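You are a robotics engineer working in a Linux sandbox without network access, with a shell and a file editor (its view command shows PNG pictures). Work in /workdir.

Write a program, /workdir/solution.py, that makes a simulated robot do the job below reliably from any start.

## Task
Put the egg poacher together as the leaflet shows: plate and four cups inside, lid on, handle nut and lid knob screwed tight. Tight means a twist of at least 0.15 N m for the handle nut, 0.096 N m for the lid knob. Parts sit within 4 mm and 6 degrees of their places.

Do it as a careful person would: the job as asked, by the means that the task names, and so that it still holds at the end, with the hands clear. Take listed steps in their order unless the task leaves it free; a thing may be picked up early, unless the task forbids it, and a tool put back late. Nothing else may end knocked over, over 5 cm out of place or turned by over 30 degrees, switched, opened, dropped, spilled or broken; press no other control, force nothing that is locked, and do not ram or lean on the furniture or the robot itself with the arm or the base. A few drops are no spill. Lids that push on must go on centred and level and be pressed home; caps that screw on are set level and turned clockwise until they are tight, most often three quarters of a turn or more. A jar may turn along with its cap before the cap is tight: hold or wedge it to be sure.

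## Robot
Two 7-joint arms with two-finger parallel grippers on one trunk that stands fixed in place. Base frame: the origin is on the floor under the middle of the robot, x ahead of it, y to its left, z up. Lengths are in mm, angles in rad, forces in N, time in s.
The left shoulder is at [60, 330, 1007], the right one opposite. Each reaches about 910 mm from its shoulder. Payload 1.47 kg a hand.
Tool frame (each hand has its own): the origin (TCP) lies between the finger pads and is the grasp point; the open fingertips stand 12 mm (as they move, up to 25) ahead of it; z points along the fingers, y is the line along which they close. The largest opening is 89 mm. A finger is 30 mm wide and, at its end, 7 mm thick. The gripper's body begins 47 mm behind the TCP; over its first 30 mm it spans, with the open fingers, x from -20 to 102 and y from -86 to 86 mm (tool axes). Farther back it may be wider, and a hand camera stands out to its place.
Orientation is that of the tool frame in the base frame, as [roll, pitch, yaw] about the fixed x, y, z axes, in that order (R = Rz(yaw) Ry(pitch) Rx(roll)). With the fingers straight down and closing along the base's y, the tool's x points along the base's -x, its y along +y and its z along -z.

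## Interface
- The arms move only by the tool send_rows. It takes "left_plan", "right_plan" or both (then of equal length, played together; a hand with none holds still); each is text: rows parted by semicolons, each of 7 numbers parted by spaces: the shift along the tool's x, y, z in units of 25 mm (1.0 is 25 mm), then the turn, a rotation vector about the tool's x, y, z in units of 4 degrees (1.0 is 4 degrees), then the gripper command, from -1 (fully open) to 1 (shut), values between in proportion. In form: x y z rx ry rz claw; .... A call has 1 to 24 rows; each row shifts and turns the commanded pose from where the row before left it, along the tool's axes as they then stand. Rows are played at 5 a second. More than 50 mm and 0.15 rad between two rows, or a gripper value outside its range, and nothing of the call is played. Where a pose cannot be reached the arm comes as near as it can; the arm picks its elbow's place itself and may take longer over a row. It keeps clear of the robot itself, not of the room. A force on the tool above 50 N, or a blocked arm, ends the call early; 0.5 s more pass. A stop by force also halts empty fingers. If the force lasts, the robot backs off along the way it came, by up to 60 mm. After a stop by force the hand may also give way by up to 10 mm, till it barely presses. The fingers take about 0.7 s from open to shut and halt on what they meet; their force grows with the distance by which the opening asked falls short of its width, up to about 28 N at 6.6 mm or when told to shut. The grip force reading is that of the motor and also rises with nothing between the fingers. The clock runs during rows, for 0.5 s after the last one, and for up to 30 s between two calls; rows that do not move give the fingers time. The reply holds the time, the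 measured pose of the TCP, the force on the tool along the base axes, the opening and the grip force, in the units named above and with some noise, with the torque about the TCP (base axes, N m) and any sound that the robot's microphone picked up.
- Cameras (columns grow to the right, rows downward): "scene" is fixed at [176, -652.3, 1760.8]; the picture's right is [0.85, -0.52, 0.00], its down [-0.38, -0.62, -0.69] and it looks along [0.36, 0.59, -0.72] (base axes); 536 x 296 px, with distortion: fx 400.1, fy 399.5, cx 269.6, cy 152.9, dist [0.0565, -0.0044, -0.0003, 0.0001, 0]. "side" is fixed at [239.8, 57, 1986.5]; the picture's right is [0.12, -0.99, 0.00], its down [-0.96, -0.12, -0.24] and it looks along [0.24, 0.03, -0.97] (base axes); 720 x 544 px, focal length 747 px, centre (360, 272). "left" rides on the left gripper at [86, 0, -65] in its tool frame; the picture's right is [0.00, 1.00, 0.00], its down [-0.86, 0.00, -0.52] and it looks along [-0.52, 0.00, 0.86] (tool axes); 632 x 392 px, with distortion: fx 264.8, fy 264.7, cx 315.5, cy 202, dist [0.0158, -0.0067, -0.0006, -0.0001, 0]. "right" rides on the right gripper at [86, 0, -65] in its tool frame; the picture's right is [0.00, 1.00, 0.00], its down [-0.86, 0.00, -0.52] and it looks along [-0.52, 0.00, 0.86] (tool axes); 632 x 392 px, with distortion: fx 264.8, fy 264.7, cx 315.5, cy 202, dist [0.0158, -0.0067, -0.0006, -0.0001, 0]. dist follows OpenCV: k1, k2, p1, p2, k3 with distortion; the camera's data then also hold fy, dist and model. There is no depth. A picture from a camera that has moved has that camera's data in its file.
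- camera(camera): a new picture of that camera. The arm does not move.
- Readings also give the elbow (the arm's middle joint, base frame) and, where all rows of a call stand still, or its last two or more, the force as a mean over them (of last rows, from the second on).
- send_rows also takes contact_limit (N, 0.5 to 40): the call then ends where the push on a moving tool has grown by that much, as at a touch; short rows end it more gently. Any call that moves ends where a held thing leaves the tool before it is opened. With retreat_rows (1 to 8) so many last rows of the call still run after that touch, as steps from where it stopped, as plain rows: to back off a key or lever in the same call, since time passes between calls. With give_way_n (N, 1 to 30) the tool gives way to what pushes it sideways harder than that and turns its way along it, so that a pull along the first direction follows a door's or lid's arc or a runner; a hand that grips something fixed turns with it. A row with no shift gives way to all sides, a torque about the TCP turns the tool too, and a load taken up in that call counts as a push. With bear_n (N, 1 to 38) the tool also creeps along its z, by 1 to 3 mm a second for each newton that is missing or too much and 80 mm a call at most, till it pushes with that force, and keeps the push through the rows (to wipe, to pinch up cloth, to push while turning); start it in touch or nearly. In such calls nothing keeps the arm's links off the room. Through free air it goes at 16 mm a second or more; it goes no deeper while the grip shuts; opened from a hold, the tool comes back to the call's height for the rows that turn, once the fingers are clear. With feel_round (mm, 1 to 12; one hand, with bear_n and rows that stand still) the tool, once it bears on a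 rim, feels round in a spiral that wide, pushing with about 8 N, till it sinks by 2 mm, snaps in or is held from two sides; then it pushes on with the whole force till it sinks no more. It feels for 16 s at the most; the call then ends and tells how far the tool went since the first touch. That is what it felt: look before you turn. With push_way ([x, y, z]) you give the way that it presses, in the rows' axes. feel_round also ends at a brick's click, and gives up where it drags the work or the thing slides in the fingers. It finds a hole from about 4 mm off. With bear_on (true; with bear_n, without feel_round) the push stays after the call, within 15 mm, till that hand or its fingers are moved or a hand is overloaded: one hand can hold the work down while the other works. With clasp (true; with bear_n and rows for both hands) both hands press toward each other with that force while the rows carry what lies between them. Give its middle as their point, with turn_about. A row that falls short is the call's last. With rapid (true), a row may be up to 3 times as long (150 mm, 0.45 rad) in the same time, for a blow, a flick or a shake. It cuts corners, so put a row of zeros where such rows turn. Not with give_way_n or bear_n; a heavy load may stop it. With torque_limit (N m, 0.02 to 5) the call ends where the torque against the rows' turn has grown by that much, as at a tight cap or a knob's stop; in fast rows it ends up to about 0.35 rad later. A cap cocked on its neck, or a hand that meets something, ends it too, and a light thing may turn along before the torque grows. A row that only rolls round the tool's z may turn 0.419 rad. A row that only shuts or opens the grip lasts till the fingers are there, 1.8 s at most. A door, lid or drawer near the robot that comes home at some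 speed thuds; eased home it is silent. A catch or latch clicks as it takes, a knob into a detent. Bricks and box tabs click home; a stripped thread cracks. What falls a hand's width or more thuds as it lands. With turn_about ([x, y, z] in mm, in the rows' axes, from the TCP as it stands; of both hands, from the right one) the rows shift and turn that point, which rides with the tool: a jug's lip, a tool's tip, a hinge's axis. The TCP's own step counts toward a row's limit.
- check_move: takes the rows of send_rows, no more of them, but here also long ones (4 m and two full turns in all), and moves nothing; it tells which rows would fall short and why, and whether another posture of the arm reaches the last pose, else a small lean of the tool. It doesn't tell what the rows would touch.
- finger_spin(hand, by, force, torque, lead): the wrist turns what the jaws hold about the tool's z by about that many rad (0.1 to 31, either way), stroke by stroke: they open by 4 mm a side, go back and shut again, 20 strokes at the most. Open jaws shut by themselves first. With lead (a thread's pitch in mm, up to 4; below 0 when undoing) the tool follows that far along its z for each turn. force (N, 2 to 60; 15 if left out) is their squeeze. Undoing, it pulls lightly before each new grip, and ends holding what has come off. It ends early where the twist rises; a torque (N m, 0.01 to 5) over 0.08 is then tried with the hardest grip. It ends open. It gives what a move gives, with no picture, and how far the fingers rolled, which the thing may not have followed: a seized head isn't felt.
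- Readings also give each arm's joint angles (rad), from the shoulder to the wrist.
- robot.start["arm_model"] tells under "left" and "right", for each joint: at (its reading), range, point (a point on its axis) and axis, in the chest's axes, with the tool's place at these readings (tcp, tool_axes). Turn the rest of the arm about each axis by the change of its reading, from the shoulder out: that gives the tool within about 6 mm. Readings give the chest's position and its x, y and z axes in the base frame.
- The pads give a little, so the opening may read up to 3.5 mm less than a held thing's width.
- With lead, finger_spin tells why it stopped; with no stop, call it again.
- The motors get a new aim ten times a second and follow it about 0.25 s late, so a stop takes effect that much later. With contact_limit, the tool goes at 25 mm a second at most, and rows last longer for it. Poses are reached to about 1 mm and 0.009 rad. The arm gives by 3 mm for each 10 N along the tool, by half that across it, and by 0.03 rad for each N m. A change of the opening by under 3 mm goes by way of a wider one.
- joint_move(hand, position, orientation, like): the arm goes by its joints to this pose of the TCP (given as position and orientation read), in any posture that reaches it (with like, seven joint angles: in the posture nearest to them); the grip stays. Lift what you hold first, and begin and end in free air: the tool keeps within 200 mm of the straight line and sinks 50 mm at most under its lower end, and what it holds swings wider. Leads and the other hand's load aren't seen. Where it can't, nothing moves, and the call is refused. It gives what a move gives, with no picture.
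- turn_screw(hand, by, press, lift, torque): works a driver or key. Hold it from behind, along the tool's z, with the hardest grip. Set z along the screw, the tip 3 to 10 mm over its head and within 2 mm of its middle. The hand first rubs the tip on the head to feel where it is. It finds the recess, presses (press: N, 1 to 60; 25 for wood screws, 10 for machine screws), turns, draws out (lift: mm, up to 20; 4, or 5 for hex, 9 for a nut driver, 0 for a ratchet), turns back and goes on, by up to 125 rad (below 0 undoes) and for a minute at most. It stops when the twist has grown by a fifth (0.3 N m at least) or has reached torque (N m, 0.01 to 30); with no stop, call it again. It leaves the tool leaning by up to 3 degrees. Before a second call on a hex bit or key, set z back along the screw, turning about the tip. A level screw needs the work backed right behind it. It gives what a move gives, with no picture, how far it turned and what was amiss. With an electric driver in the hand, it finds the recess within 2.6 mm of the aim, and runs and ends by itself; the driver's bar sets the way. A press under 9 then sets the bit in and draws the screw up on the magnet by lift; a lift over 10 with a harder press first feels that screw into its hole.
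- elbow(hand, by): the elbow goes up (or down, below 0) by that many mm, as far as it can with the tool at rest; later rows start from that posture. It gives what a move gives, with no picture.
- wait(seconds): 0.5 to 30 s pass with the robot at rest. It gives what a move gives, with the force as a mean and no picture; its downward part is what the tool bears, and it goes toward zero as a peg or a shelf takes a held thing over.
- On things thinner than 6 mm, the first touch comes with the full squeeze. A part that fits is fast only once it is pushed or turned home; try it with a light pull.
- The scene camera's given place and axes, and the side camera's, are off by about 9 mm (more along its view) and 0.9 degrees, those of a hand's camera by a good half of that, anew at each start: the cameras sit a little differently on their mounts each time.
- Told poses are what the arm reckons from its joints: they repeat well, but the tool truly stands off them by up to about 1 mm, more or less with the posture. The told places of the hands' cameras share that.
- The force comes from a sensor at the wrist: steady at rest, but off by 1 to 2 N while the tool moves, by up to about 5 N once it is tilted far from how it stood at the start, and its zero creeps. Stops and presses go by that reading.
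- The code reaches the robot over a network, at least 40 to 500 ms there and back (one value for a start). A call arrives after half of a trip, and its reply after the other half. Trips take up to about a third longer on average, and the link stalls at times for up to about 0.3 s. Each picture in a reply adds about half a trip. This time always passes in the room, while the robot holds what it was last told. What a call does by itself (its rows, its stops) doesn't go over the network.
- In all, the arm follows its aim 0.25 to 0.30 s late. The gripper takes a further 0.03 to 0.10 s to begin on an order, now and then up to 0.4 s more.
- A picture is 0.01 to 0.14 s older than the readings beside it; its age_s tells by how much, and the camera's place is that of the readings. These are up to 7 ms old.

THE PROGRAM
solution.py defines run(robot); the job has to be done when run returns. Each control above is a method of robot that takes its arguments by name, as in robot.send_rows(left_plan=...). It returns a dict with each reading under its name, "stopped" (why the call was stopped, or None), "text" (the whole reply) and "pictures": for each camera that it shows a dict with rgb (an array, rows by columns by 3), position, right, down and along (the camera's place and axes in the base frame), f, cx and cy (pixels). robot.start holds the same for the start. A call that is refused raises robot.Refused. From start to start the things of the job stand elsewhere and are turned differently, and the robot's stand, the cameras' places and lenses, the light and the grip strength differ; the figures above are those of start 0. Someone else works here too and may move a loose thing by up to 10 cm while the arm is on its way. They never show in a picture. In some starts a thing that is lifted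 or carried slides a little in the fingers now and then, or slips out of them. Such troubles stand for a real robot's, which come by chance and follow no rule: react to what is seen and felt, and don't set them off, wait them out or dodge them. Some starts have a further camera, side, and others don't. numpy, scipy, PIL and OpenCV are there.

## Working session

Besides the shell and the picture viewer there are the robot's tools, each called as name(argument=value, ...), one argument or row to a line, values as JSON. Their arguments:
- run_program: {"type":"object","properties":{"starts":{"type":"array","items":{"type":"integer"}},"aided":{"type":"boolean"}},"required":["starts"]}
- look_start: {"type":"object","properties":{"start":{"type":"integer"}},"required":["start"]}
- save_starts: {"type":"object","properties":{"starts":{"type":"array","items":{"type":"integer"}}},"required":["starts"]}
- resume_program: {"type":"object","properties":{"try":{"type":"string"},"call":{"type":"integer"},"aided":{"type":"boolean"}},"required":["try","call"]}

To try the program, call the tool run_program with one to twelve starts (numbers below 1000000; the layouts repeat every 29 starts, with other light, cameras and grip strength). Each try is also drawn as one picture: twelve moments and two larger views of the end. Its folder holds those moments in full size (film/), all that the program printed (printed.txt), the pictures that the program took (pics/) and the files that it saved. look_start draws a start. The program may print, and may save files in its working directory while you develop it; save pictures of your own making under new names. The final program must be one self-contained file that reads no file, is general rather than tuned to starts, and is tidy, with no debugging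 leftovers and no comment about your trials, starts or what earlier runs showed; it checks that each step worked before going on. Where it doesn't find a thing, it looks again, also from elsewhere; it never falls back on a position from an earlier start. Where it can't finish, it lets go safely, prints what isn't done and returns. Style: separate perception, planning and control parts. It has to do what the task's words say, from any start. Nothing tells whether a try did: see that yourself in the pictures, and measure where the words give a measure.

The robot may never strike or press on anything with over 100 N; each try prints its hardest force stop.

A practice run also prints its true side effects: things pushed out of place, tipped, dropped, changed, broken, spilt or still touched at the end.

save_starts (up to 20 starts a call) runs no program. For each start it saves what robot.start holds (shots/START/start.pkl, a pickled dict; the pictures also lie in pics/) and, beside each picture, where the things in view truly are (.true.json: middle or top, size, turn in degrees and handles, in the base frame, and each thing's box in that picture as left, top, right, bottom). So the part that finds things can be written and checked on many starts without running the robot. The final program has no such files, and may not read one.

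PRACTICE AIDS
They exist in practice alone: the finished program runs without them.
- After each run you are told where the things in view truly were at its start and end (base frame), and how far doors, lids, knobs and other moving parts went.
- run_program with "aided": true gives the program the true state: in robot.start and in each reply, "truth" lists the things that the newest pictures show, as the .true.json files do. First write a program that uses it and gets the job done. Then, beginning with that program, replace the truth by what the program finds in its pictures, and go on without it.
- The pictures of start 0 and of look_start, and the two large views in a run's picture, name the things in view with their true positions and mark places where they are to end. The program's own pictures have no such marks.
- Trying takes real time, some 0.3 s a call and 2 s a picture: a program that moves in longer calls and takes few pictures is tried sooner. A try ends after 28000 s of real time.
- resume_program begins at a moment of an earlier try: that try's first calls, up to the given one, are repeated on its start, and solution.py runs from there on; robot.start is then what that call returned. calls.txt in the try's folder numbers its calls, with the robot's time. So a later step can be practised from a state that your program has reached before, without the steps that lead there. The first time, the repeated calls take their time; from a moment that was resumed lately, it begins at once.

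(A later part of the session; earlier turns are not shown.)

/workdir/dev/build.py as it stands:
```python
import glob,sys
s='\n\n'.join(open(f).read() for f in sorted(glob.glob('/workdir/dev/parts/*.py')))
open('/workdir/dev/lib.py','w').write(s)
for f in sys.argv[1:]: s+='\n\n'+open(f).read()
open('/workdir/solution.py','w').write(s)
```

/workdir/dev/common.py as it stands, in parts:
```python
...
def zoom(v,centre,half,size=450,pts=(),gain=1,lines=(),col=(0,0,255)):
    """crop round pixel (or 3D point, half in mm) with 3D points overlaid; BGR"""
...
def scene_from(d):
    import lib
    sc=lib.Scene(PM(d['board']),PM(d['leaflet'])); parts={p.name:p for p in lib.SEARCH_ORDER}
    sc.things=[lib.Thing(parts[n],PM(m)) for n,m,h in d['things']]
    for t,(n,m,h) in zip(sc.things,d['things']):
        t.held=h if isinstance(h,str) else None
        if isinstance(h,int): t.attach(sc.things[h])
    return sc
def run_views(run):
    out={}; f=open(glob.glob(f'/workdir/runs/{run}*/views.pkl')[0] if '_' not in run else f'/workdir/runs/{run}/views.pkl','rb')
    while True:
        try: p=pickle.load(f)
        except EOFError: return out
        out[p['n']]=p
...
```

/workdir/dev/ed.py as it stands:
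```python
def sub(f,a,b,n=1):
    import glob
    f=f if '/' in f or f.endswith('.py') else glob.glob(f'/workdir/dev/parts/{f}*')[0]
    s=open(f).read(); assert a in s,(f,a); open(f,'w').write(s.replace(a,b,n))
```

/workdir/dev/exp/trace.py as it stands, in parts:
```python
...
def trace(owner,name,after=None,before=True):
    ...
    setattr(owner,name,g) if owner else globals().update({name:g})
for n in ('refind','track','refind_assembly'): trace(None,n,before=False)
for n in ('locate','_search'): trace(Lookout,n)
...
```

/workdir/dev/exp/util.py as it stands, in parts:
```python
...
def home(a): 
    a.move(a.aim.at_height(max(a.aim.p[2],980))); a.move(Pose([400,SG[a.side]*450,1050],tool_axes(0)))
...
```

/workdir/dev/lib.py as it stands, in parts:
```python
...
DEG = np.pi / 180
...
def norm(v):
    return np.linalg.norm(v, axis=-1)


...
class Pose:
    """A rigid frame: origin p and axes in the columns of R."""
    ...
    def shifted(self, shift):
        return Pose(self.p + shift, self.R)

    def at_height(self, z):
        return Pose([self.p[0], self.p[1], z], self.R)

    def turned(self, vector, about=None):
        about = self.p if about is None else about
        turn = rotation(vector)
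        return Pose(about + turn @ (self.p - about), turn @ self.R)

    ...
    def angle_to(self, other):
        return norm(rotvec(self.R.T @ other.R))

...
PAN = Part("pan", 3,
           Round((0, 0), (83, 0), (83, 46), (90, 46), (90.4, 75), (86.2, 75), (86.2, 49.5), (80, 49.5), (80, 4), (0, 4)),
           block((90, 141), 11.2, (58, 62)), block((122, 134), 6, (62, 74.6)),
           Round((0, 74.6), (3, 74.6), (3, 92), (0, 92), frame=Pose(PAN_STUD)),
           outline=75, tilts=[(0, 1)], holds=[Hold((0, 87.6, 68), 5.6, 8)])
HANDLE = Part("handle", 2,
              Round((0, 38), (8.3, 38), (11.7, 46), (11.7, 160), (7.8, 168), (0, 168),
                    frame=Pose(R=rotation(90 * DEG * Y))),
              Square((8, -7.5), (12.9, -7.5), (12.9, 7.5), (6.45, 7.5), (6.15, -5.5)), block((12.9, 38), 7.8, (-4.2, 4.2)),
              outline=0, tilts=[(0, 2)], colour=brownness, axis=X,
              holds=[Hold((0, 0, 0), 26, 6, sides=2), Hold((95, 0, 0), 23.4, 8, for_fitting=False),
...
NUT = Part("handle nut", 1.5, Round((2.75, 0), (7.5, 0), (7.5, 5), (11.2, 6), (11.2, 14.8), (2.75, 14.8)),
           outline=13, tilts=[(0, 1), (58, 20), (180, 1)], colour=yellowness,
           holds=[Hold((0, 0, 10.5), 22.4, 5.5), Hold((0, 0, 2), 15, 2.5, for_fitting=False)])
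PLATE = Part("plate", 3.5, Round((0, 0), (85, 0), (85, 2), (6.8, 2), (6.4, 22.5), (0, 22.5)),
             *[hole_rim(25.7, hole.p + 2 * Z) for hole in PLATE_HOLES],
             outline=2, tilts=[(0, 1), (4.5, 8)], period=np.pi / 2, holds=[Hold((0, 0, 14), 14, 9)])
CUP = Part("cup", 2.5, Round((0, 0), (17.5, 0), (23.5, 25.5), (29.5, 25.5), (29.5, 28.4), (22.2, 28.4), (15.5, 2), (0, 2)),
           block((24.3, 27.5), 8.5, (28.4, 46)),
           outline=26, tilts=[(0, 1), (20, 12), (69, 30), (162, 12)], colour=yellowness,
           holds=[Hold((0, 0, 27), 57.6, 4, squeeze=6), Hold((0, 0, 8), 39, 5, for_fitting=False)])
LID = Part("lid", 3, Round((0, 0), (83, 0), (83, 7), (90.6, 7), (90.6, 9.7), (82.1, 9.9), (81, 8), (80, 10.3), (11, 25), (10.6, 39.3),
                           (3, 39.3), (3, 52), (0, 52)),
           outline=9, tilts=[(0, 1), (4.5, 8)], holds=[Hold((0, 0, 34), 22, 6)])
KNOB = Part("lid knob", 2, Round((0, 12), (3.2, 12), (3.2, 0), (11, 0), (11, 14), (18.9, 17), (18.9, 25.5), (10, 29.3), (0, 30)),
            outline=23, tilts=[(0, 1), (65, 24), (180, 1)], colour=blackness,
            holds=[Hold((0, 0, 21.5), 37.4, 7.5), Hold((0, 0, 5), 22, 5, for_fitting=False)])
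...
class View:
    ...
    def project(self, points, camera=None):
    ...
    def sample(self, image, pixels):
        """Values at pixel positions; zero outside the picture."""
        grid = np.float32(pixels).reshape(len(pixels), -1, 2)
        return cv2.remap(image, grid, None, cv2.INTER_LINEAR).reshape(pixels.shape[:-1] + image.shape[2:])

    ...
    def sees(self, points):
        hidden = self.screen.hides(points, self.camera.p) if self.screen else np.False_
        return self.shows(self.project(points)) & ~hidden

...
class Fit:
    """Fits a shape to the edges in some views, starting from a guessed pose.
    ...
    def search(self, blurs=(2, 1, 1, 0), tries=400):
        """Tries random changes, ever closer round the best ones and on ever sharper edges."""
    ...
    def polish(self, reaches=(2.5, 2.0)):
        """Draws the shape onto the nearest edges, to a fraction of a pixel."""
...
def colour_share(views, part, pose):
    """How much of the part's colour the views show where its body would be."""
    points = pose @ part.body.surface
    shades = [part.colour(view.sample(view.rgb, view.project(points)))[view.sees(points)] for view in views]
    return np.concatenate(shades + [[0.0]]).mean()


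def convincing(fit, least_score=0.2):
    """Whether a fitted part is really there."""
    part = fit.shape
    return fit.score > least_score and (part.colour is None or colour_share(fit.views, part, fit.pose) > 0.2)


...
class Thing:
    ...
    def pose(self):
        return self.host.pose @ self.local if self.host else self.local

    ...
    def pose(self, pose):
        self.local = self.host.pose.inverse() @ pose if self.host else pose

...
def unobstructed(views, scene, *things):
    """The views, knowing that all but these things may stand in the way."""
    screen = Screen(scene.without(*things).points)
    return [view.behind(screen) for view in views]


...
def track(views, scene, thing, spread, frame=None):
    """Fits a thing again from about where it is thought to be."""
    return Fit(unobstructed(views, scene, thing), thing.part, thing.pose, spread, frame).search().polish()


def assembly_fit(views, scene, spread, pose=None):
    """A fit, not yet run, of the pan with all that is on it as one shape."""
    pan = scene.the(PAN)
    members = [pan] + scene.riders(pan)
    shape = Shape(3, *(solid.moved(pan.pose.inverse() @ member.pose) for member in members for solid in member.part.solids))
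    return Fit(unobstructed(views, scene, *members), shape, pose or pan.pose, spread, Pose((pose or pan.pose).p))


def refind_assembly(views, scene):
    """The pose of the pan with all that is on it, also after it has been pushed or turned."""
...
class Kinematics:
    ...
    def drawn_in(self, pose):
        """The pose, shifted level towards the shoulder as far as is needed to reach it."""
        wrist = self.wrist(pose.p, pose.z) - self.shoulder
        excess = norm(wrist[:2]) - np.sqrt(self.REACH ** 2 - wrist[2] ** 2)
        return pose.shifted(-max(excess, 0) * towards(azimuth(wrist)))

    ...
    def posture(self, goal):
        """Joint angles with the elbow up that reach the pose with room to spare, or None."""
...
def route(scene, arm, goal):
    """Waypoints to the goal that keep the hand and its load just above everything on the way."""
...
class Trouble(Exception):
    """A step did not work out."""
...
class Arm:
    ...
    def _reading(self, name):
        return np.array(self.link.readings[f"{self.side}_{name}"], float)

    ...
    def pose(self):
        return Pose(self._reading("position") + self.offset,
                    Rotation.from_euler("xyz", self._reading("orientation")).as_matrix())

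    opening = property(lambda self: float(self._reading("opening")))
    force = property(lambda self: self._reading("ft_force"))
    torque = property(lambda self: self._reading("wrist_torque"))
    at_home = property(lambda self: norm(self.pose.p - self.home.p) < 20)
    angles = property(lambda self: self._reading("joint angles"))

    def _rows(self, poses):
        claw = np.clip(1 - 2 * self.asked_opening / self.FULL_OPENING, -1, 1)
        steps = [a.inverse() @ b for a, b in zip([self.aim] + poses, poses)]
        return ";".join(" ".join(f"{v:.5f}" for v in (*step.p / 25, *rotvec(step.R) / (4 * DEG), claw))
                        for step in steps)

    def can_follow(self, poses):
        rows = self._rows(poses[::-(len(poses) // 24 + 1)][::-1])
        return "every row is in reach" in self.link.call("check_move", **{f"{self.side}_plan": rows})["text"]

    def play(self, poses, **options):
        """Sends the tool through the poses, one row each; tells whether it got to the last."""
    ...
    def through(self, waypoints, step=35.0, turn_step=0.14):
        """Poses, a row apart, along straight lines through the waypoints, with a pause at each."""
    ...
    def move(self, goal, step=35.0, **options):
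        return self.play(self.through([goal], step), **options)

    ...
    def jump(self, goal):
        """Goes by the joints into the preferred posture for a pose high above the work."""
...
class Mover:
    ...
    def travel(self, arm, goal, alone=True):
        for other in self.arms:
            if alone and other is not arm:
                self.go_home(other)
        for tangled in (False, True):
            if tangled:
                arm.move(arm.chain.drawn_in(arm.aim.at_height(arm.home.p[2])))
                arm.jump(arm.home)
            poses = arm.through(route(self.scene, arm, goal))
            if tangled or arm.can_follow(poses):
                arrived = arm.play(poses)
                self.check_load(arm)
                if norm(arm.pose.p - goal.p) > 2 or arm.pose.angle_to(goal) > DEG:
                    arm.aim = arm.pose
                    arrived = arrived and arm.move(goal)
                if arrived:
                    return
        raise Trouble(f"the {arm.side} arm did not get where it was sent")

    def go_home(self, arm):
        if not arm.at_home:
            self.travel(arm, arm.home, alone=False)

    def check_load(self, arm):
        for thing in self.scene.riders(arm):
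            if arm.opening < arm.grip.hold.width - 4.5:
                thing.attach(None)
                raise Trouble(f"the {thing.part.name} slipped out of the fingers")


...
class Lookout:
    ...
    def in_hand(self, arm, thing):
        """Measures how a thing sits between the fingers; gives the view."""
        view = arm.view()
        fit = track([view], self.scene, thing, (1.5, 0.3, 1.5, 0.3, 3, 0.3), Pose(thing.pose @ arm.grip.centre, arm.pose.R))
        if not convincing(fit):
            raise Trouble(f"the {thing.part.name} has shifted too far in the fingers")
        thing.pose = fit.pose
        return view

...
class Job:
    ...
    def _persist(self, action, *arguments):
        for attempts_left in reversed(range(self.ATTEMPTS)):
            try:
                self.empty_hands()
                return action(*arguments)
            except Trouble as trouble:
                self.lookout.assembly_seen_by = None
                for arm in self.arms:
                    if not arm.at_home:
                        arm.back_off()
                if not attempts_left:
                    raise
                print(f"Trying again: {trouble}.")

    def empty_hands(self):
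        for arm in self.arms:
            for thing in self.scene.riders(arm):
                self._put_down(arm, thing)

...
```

```bash
cd /workdir; for s in 34 47 49; do grep -B5 -A3 "slipped out" runs/022_start$s/log.txt | grep -v "= grasp" | cut -c1-200; done;  grep -B4 -A3 "slipped out" runs/017_start1/log.txt | cut -c1-200
```

```text
 110/ 30 grasp handle <right c3.1 gap12 w26 g[ 0.  -0.4 22.9] lean0 tw75 -> [ 645.5 -173.8  819.4] y-90 t0.0>
 113/ 31   = track handle fit [ 496.5 -569.4  751.8] y120 t16.9 s0.55 n298 ch[-0.1  0.2 -0. ][ 0.  0. -0.] c0.71 | err [ 0.3 -0.6  0.7] y121 t17  
 115/ 32   = track handle fit [ 496.7 -569.3  751.7] y120 t16.9 s0.47 n224 ch[ 0.3  0.2 -0. ][ 0.   0.  -0.1] c0.56 | err [ 0.6 -0.3  0.6] y121 t17  
 124/ 32    . send_rows {} row 1 (right hand): the held thing left the tool   p [ 490.8 -571.7  799.8] F [-0.9, -1.6, 0.5] Tz 0.02 op 0.0
 124/ 32  TROUBLE the handle slipped out of the fingers
 125/ 32 locate handle
 134/ 35   = refind handle fit [ 500.6 -570.4  751.5] y119 t16.6 s0.54 n1023 ch[ 0.  -0.  -0.1][-1.1  2.5  0.1] c0.80 | err [ 0.3 -0.4  0.5] y119 t17  
 143/ 38  = refind_assembly  fit [645.8 -45.8 750.1] y-90 t0.0 s0.43 n2121 ch[-0.1 -0.   0.2][-0. -0.  0.] | err [ 0.8 -0.1  0.1] y-90 t0  
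  71/ 22   = track handle fit [ 511.  -421.1  751.7] y85 t21.0 s0.41 n352 ch[-0.5  0.2 -0. ][0.2 0.  0.5] c0.54 | err [1.3 0.2 0.9] y85 t17  
  73/ 23   = track handle fit [ 510.8 -421.2  751.5] y85 t21.0 s0.44 n260 ch[-0.1 -0.1  0. ][ 0.1 -0.  -0.1] c0.53 | err [1.1 0.  0.9] y85 t17  
  80/ 23 put_down right handle [ 500.  -357.6  751.9] y90 t0.0
  82/ 23    . send_rows {} row 1 (right hand): the held thing left the tool   p [ 516.3 -326.3  799.2] F [0.7, 0.3, 1.2] Tz -0.01 op 0.0
  82/ 23  TROUBLE the handle slipped out of the fingers
  83/ 23 locate handle
  92/ 26   = refind handle fit [ 512.4 -425.2  751.2] y84 t20.5 s0.45 n1042 ch[ 0.   0.1 -0. ][ 0.1  0.  -0. ] c0.58 | err [ 1.2 -0.1  0.5] y84 t17  
  92/ 26  = parking  <right c5.3 gap6 w23.4 g[95.  -0.4 22.2] lean0 tw86 -> [ 500.  -202.4  751.9] y-90 t0.0>  
  46/ 16 grasp handle <right c0.1 gap20 w26 g[ 0.  -0.4 19.3] lean0 tw70 -> [ 646.3 -122.5  820.3] y-90 t0.0>
  49/ 17   = track handle fit [ 635.9 -253.8  762.4] y-119 t0.0 s0.58 n338 ch[ 0.6 -0.3  0. ][-0.1  0.   0.1] c0.76 | err [1.1 0.5 0.3] y-119 t0  
  51/ 18   = track handle fit [ 635.4 -254.2  762.4] y-119 t0.0 s0.58 n267 ch[-0.7 -0.3  0. ][-0.   0.  -0.1] c0.73 | err [0.5 0.2 0.4] y-119 t0  
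  58/ 18    . send_rows {} row 2 (right hand): the held thing left the tool   p [ 636.4 -254.7  820.2] F [0.2, 0.2, 2.0] Tz -0.02 op 0.0
  58/ 18  TROUBLE the handle slipped out of the fingers
  59/ 18 locate handle
  69/ 21   = refind handle fit [ 640.4 -255.9  762.2] y-120 t18.6 s0.56 n987 ch[-0.1 -0.2 -0.1][-0.6 -0.6 -0. ] c0.83 | err [ 0.9 -0.2  1. ] y-120 t17  
  78/ 24  = refind_assembly  fit [646.7   5.5 750.8] y-90 t0.0 s0.44 n2104 ch[-0.2 -0.  -0. ][ 0.  -0.   0.2] | err [1.6 1.2 0.8] y-90 t0  
--
 577/131   = track lid knob fit [500.7 357.8 750.5] y-0 t0.0 s0.55 n106 ch[-0.1 -0.3  0. ][-0.  0. -0.] c0.71 | err [-1.3 -1.2  0.4] y167 t0  
 579/132   = track lid knob fit [500.9 357.8 750.6] y-0 t0.0 s0.47 n114 ch[0.1 0.  0. ][-0. -0. -0.] c0.74 | err [-1.1 -1.2  0.5] y167 t0  
 588/132    . send_rows {} row 14 (left hand): the held thing left the tool   p [590.9 142.3 923.7] F [0.3, -1.7, 0.6] Tz -0.03 op 0.0
 588/132    SOUND heard: thud
 588/132  TROUBLE the lid knob slipped out of the fingers
 589/132 locate lid knob
 599/135   = refind lid knob fit [536.8 271.9 750.1] y0 t0.0 s0.61 n118 ch[-0.  0.  0.][-0.  0.  0.] c0.69 | err [-1.2 -1.1 -0. ] y161 t0  
 608/138   = refind lid knob fit [536.9 271.7 750.5] y-1 t0.0 s0.48 n285 ch[0.  0.  0.2][-0.  -0.  -0.3] c0.72 | err [-1.1 -1.3  0.4] y161 t0  
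 321/ 74   = track handle fit [419.1 -36.4 751.3] y-60 t17.9 s0.73 n162 ch[-0.3 -0.5  0. ][-0.  -0.   0.3] c0.67 | err [ 1.9 -1.5  0.7] y-60 t17  
 323/ 74  = grasp  op 23.2 local [ 0.1  0.2 -0.4] 
 324/ 74   . send_rows {} row 4 (left hand): the held thing left the tool   p [ 478.9 -155.9  787.5] F [1.7, 1.0, -0.2] Tz 0.0 op 0.0
 324/ 74 put_down left handle [421.2 -32.8 750.5] y-60 t0.0
 326/ 74  TROUBLE the handle slipped out of the fingers
 327/ 74 locate handle
 338/ 77   = refind handle fit [444.3 -77.9 748.8] y-59 t66.7 s0.32 n360 ch[-0.1  0.1  0.4][-1.4  0.8 -0.4] c0.50 | err [ 24.7 -43.7  -0.9] y-59 t17  7s
 347/ 80   = refind handle fit [419.2 -33.2 751.4] y-62 t19.0 s0.37 n1053 ch[1.  0.2 0.2][ 0.8  1.  -2.2] c0.65 | err [-3.9 -1.  -1.4] y-59 t17  9s
```

```bash
cd /workdir/dev; export OMP_NUM_THREADS=1 OPENBLAS_NUM_THREADS=1; python3 - <<'E'
from lib import *; from common import *
ims=[]
for run,n in (('022_start55',24),('022_start57',97),('022_start30',42)):
    p=run_views(run)[n]; v=rv(p); sc=scene_from(p['state']); th=[t for t in sc.things if t.held][0]
    pts=th.points; s=v.sees(pts); c=th.part.colour(v.sample(v.rgb,v.project(pts)))
    print(s.sum(),c[s].mean(), v.sees(th.pose@th.part.body.surface).sum())
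    ims.append(zoom(v,th.pose.p,70,400))
cv2.imwrite('/tmp/a.png',np.hstack(ims))
E
```

```text
388 0.0008948777 37
741 0.6882935 669
393 0.012268013 38
```

View /tmp/a.png

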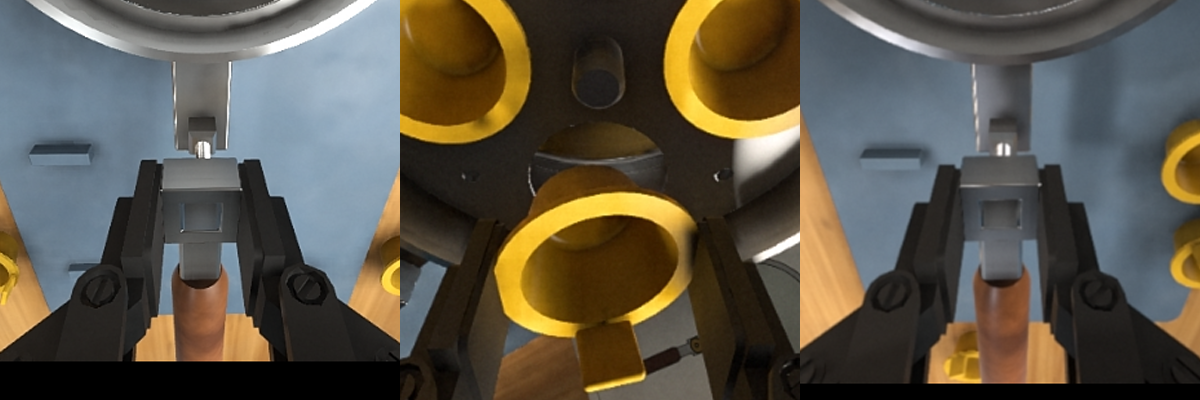

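```bash
cd /workdir/dev; export OMP_NUM_THREADS=1 OPENBLAS_NUM_THREADS=1; python3 - <<'E'
from ed import sub
sub('12','''    """How much of the part's colour the views show where its body would be."""''','''    """How much of the part's colour the views show where its body would be; middling if they hardly show it."""''')
sub('12','np.concatenate(shades + [[0.0]]).mean()','np.concatenate(shades + [np.full(len(points) // 8, 0.3)]).mean()')
sub('16','''    """Fits a thing again from about where it is thought to be."""
    return Fit(unobstructed(views, scene, thing), thing.part, thing.pose, spread, frame).search().polish()
''','''    """Fits a thing again from about where it is thought to be."""
    return Fit(unobstructed(views, scene, thing), thing.part, thing.pose, spread, frame).search().polish()


def track_in_hand(view, scene, thing, pinch):
    """Fits a held thing, which may have slid and swung in the pinch (a frame with the tool's axes)."""
    slight = track([view], scene, thing, (1.5, 0.3, 1.5, 0.5, 3, 0.5), pinch)
    roll, fits = 5 if thing.part is CUP else 1, []
    for slide, angle in itertools.product((0, 5), np.arange(-30, 31, 15) * DEG):
        start = thing.pose.turned(pinch.y * angle, pinch.p).shifted(slide * pinch.z)
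        fits.append(Fit(slight.views, thing.part, start, (3, 0.4, 3, roll, 7, 3), pinch).search((3, 2, 2, 1, 1, 0)).polish())
    return max([slight] + fits, key=lambda fit: fit.evidence * (1.3 if fit is slight else 1))
''')
sub('32','''        fit = track([view], self.scene, thing, (1.5, 0.3, 1.5, 0.3, 3, 0.3), Pose(thing.pose @ arm.grip.centre, arm.pose.R))
        if not convincing(fit):''','''        fit = track_in_hand(view, self.scene, thing, Pose(thing.pose @ arm.grip.centre, arm.pose.R))
        if fit.score < 0.18:''')
s=open('parts/32_look.py').read()
a=s.index('        for tangled in (False, True):'); b=s.index('    def go_home')
s=s[:a]+'''        if not arm.can_follow(arm.through(route(self.scene, arm, goal))):
            self.untangle(arm)
        for attempt in range(4):
            nearly_there = attempt and norm(arm.pose.p - goal.p) < 10
            arm.play(arm.through([goal] if nearly_there else route(self.scene, arm, goal)))
            self.check_load(arm)
            if arm.stopped:
                raise Trouble(f"the {arm.side} arm was stopped on its way")
            if norm(arm.pose.p - goal.p) < 2.5 and arm.pose.angle_to(goal) < 1.5 * DEG:
                return
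            arm.aim = arm.pose
        raise Trouble(f"the {arm.side} arm did not get where it was sent")

    def untangle(self, arm):
        """Brings an arm whose elbow has wandered round back into its preferred posture."""
        arm.move(arm.chain.drawn_in(arm.aim.at_height(arm.home.p[2])))
        for _ in range(2):
            self.check_load(arm)
            with contextlib.suppress(Trouble):
                arm.jump(arm.home)
                break
            arm.move(arm.home)
        self.check_load(arm)

'''+s[b:]
open('parts/32_look.py','w').write(s)
sub('30','''    angles = property(lambda self: self._reading("joint angles"))
''','''    tangled = property(lambda self: abs(self._reading("joint angles")[2]) > 1.3)
    stopped = property(lambda self: self.link.readings["stopped"])
''')
sub('40','''                self.empty_hands()
                return action''','''                self.empty_hands()
                for arm in sorted(self.arms, key=lambda arm: arm.at_home):
                    if arm.tangled:
                        self.mover.untangle(arm)
                return action''')
sub('exp/trace.py',"('refind','track','refind_assembly')","('refind','track','refind_assembly','track_in_hand')")
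E
python3 build.py exp/trace.py
cat > t_hand.py <<'E'
import sys,re,time
from lib import *; from common import *
NAMES={PAN:'poacher pan',HANDLE:'pan handle',NUT:'handle nut',PLATE:'cup plate',CUP:'egg cup',LID:'poacher lid',KNOB:'lid knob'}
np.set_printoptions(precision=1)
for run in sys.argv[1:]:
    V=run_views(run); n0=0
    for n,p in V.items():
        if not p['state']: continue
        sc=scene_from(p['state']); th=[t for t in sc.things if t.held==p['side']]
        if not th: continue
        th=th[0]; v=rv(p); tool=PM(p['tool']); c=min((th.pose@np.array(h.centre,float) for h in th.part.holds),key=lambda c:norm(c-tool@(15*Z)))
        t0=time.time(); f=track_in_hand(v,sc,th,Pose(c,tool.R)); dt=time.time()-t0; m=f.pose@th.part.middle
        T=[t for t in p['truth'] if t['name']==NAMES[th.part]]; t=min(T,key=lambda t:norm(m-t['centre'])); e=m-t['centre']; wide=f.spread[0]>2; n0+=1
        if wide or norm(e)>2.8 or abs(f.pose.tilt/DEG-t['tilt'])>2.2 or f.score<0.25: print(run[4:],n,th.part.name,'WIDE' if wide else '','s%.2f'%f.score,'moved',f.pose.p-th.pose.p,'err',e,'tilt %.1f/%d'%(f.pose.tilt/DEG,t['tilt']),'%.1fs'%dt,flush=True)
    print(run,n0)
E
(python3 t_hand.py 022_start{57,55,49,51,48,33} > /tmp/h1 & python3 t_hand.py 022_start{30,31,34,42,43,47} 016_start9 >/tmp/h2; wait; cat /tmp/h1 /tmp/h2)
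```

```text
start57 97 cup WIDE s0.54 moved [-4.6 -2.6  4.3] err [ 0.4 -0.7 -0.1] tilt 11.4/11 0.6s
start57 135 lid knob  s0.33 moved [-0.2 -0.2  1.2] err [ 0.3 -0.9  1.6] tilt 2.2/0 0.3s
022_start57 12
022_start55 8
start49 41 handle nut  s0.38 moved [0.7 0.2 0. ] err [ 1.8 -0.3  0.3] tilt 2.5/0 0.4s
022_start49 9
start51 24 handle WIDE s0.42 moved [-51.3  82.7   9.5] err [-24.   39.2   5.6] tilt 54.0/114 0.9s
start51 32 handle WIDE s0.43 moved [-0.4  0.9  0. ] err [ 0.1 -2.1  0.7] tilt 82.2/77 1.1s
start51 110 cup  s0.42 moved [ 0.5 -0.3 -0.4] err [-0.9  1.8 -1.3] tilt 0.7/3 0.8s
start51 140 lid knob  s0.42 moved [ 0.6 -0.4  0.9] err [ 1.6 -2.   1.1] tilt 0.5/0 0.5s
022_start51 11
start48 114 lid  s0.40 moved [ 0.2 -0.3  0.1] err [ 1.5 -2.4  0.7] tilt 0.3/0 0.9s
start48 123 lid knob  s0.41 moved [ 0.6 -0.3  0.9] err [ 1.7 -2.6  0.8] tilt 0.7/1 0.3s
022_start48 10
022_start33 9
022_start30 9
start31 120 lid knob  s0.39 moved [ 0.5 -0.3  1.2] err [ 1.8 -2.2  1.4] tilt 0.5/0 0.6s
022_start31 9
start34 50 handle  s0.46 moved [-0.2  0.4  0.3] err [ 0.6 -1.5  4.7] tilt 0.2/3 1.0s
022_start34 15
022_start42 10
start43 29 handle  s0.57 moved [ 0.1 -1.3  0.4] err [-1.  -0.6  0.5] tilt 87.3/97 1.0s
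start43 64 handle  s0.42 moved [-0.  -0.  -0.5] err [ 0.2 -0.8 -3.7] tilt 2.4/1 1.0s
start43 73 handle  s0.44 moved [ 0.   0.2 -0.6] err [ 0.  -0.7 -3. ] tilt 1.3/1 0.9s
022_start43 17
start47 65 handle WIDE s0.27 moved [-0.1 -2.2 -2.2] err [ 1.2 -1.4 -4.3] tilt 2.3/1 0.7s
start47 102 handle  s0.30 moved [0.  0.1 0.2] err [1.2 0.1 1.2] tilt 0.1/3 0.6s
022_start47 7
start9 41 plate WIDE s0.50 moved [-0.6  0.1 -3.4] err [ 0.2 -0.2  0.3] tilt 0.8/0 1.7s
016_start9 9
```

```bash
cd /workdir; sed -n '/_fit step handle t/,/_check handle/p' runs/022_start51/log.txt | cut -c1-215 | head -24; echo; sed -n '/_fit step handle t/,/put_down/p' runs/022_start43/log.txt | cut -c1-215 | head -24
```

```text
  64/ 18 ===== _fit step handle t=159
  64/ 18 locate handle
  73/ 21   = refind handle fit [ 419.2 -378.6  754.9] y98 t115.0 s0.30 n1022 ch[ 0.  -0.  -0.1][ 0.1 -0.   0. ] c0.75 | err [-2.4  0.2  0.4] y99 t90  12s
  73/ 21  = parking  None  
  73/ 21  = handover    
  73/ 21 hand_over handle <right c1.0 gap20 w23.4 g[135.   14.9  -9. ] lean76 tw109 -> [590.3  -0.  869.8] y180 t75.5> <left c1.0 gap16 w23.4 g[95.  -0.4 17.4] lean76 tw70 -> [590.3  -0.  869.8] y180 t75.5>
  73/ 21  grasp handle <right c1.0 gap20 w23.4 g[135.   14.9  -9. ] lean76 tw109 -> [590.3  -0.  869.8] y180 t75.5>
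  76/ 22    = track handle fit [ 420.  -378.8  754.9] y98 t115.0 s0.23 n361 ch[ 0.8 -0.2 -0. ][0. 0. 0.] c0.79 | err [-1.6  0.   0.4] y99 t90  
  78/ 23    = track handle fit [ 423.4 -378.   754.7] y99 t115.0 s0.47 n197 ch[ 1.7  0.6 -0. ][0.1 0.  1.3] c0.79 | err [0.1 0.6 0.4] y99 t90  
  84/ 23   = grasp  op 23.8 local [ 0.4 -0.5 -0. ] 
  88/ 24   = track handle fit [589.    1.6 869.1] y-178 t75.0 s0.51 n46 ch[ 0.1  0.  -0.1][-0.   0.9 -0. ] c0.82 | err [0.  1.4 0.7] y-179 t114  
  91/ 24  grasp handle <left c1.0 gap16 w23.4 g[95.  -0.4 17.4] lean76 tw70 -> [590.3  -0.  869.8] y180 t75.5>
  94/ 25    = track handle fit [592.4  -0.8 870. ] y-178 t74.2 s0.40 n298 ch[ 2.6 -2.4  0.2][ 0.5 -0.9 -0. ] c0.66 | err [ 2.4 -0.5  1. ] y-179 t114  
  96/ 26    = track handle fit [591.7  -2.2 869.7] y-180 t75.2 s0.36 n249 ch[-0.2 -0.1  0. ][-0.8  0.5 -0.6] c0.65 | err [ 2.2 -0.6  1. ] y-179 t114  
 102/ 26   = grasp  op 22.2 local [-0.2 -0.2  0.2] 
 104/ 26  = putting_down  [407.2  38.8 751.8] y-150 t0.0  
 104/ 26 put_down left handle [407.2  38.8 751.8] y-150 t0.0
 109/ 26    . send_rows {'contact_limit': 3} row 16 (left hand): touch   p [323.7  -8.2 770.4] F [0.0, 0.2, 0.4] Tz 0.0 op 22.2
 111/ 26 locate handle
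 120/ 29   = refind handle fit [405.9  39.4 752. ] y-150 t162.0 s0.51 n1024 ch[-0.9  0.1 -0.3][3.1 1.5 0.4] c0.73 | err [ 1.  -1.8  0.6] y-149 t163  
 120/ 29  = parking  None  
 120/ 29  = handover    
 120/ 29 hand_over handle <right c0.8 gap20 w23.4 g[ 95.    4.9 -16.7] lean82 tw-39 -> [535.   -0.1 895.2] y180 t82.5> <left c0.8 gap16 w23.4 g[135.   -0.4  17.4] lean82 tw43 -> [535.   -0.1 895.2] y180 t82.5>
 120/ 29  grasp handle <right c0.8 gap20 w23.4 g[ 95.    4.9 -16.7] lean82 tw-39 -> [535.   -0.1 895.2] y180 t82.5>

  87/ 23 ===== _fit step handle t=164
  87/ 23 locate handle
  96/ 26   = refind handle fit [ 605.1 -222.6  768.1] y-155 t160.5 s0.43 n1113 ch[ 0.  0. -0.][-0.  0.  0.] c0.73 | err [-0.5  0.2 -0.1] y-154 t20  
  96/ 26  = parking  None  
  96/ 26  = handover    
  96/ 26 hand_over handle <right c0.8 gap20 w23.4 g[132.    4.8 -16.4] lean87 tw-71 -> [510.4 -10.2 833.4] y174 t86.9> <left c0.8 gap16 w23.4 g[95.  -0.4 17.4] lean87 tw67 -> [510.4 -10.2 833.4] y174 t86.9>
  96/ 26  grasp handle <right c0.8 gap20 w23.4 g[132.    4.8 -16.4] lean87 tw-71 -> [510.4 -10.2 833.4] y174 t86.9>
  99/ 27    = track handle fit [ 605.1 -223.   768.1] y-154 t160.5 s0.64 n148 ch[-0.  -0.5 -0. ][ 0.  -0.   0.1] c0.73 | err [-0.5 -0.3 -0.1] y-154 t20  
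 101/ 28    = track handle fit [ 604.9 -223.8  768.1] y-155 t160.5 s0.54 n145 ch[-0.4 -0.3  0. ][-0.   0.  -0.4] c0.70 | err [-0.9 -0.6 -0.1] y-154 t20  
 106/ 28   = grasp  op 22.4 local [ 0.8 -0.1  1.5] 
 110/ 29   = track handle fit [509.9 -10.  832.7] y173 t87.3 s0.56 n68 ch[-0.1 -0.2 -0.2][0.  0.5 0. ] c0.74 | err [-1.  -0.7  0.5] y174 t97  
 113/ 29  grasp handle <left c0.8 gap16 w23.4 g[95.  -0.4 17.4] lean87 tw67 -> [510.4 -10.2 833.4] y174 t86.9>
 116/ 30    = track handle fit [511.2 -10.1 833.4] y173 t87.0 s0.43 n318 ch[1.  1.  0.3][ 0.4  0.2 -0.2] c0.79 | err [0.5 0.2 0.5] y174 t97  
 118/ 31    = track handle fit [511.4  -8.4 833.3] y174 t86.6 s0.44 n292 ch[ 0.   1.1 -0.3][ 0.4 -0.2 -0. ] c0.80 | err [0.6 1.6 0.2] y174 t97  
 123/ 31   = grasp  op 23.6 local [-0.   0.4  0.4] 
 125/ 31  = putting_down  [480.  -97.5 751.6] y90 t0.0  
 125/ 31 put_down left handle [480.  -97.5 751.6] y90 t0.0
```

```bash
cd /workdir/dev; wc -l parts/*.py; ls; ls exp; ls /workdir
```

```text
  123 parts/00_head.py
  144 parts/04_solids.py
   60 parts/05_models.py
   43 parts/06_hand.py
   49 parts/07_steps.py
  205 parts/10_view.py
  111 parts/11_fit.py
  113 parts/12_find.py
  123 parts/15_scene.py
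   70 parts/16_track.py
   79 parts/20_kin.py
   92 parts/22_grips.py
  228 parts/24_plan.py
  121 parts/30_control.py
  156 parts/32_look.py
  137 parts/34_skills.py
  172 parts/40_job.py
 2026 total
build.py
cal0.pkl
cal5.pkl
cam.py
common.py
ed.py
edge0.py
exp
fit_cup.pkl
fit_handle.pkl
fit_knob.pkl
fit_lid.pkl
fit_nut.pkl
fit_pan.pkl
fit_plate.pkl
layouts.py
lib.py
mont.py
parts
parts_old
scenes
t_cal.py
t_col.py
t_det.py
t_fing.py
t_hand.py
t_leaf.py
t_ov.py
t_plan.py
t_rz.py
t_shape.py
t_small.py
e1.py
e10.py
e11.py
e2.py
e3.py
e4.py
e5.py
e6.py
e7.py
e8.py
e9.py
trace.py
util.py
dev
pics
runs
shots
solution.py
start0
```

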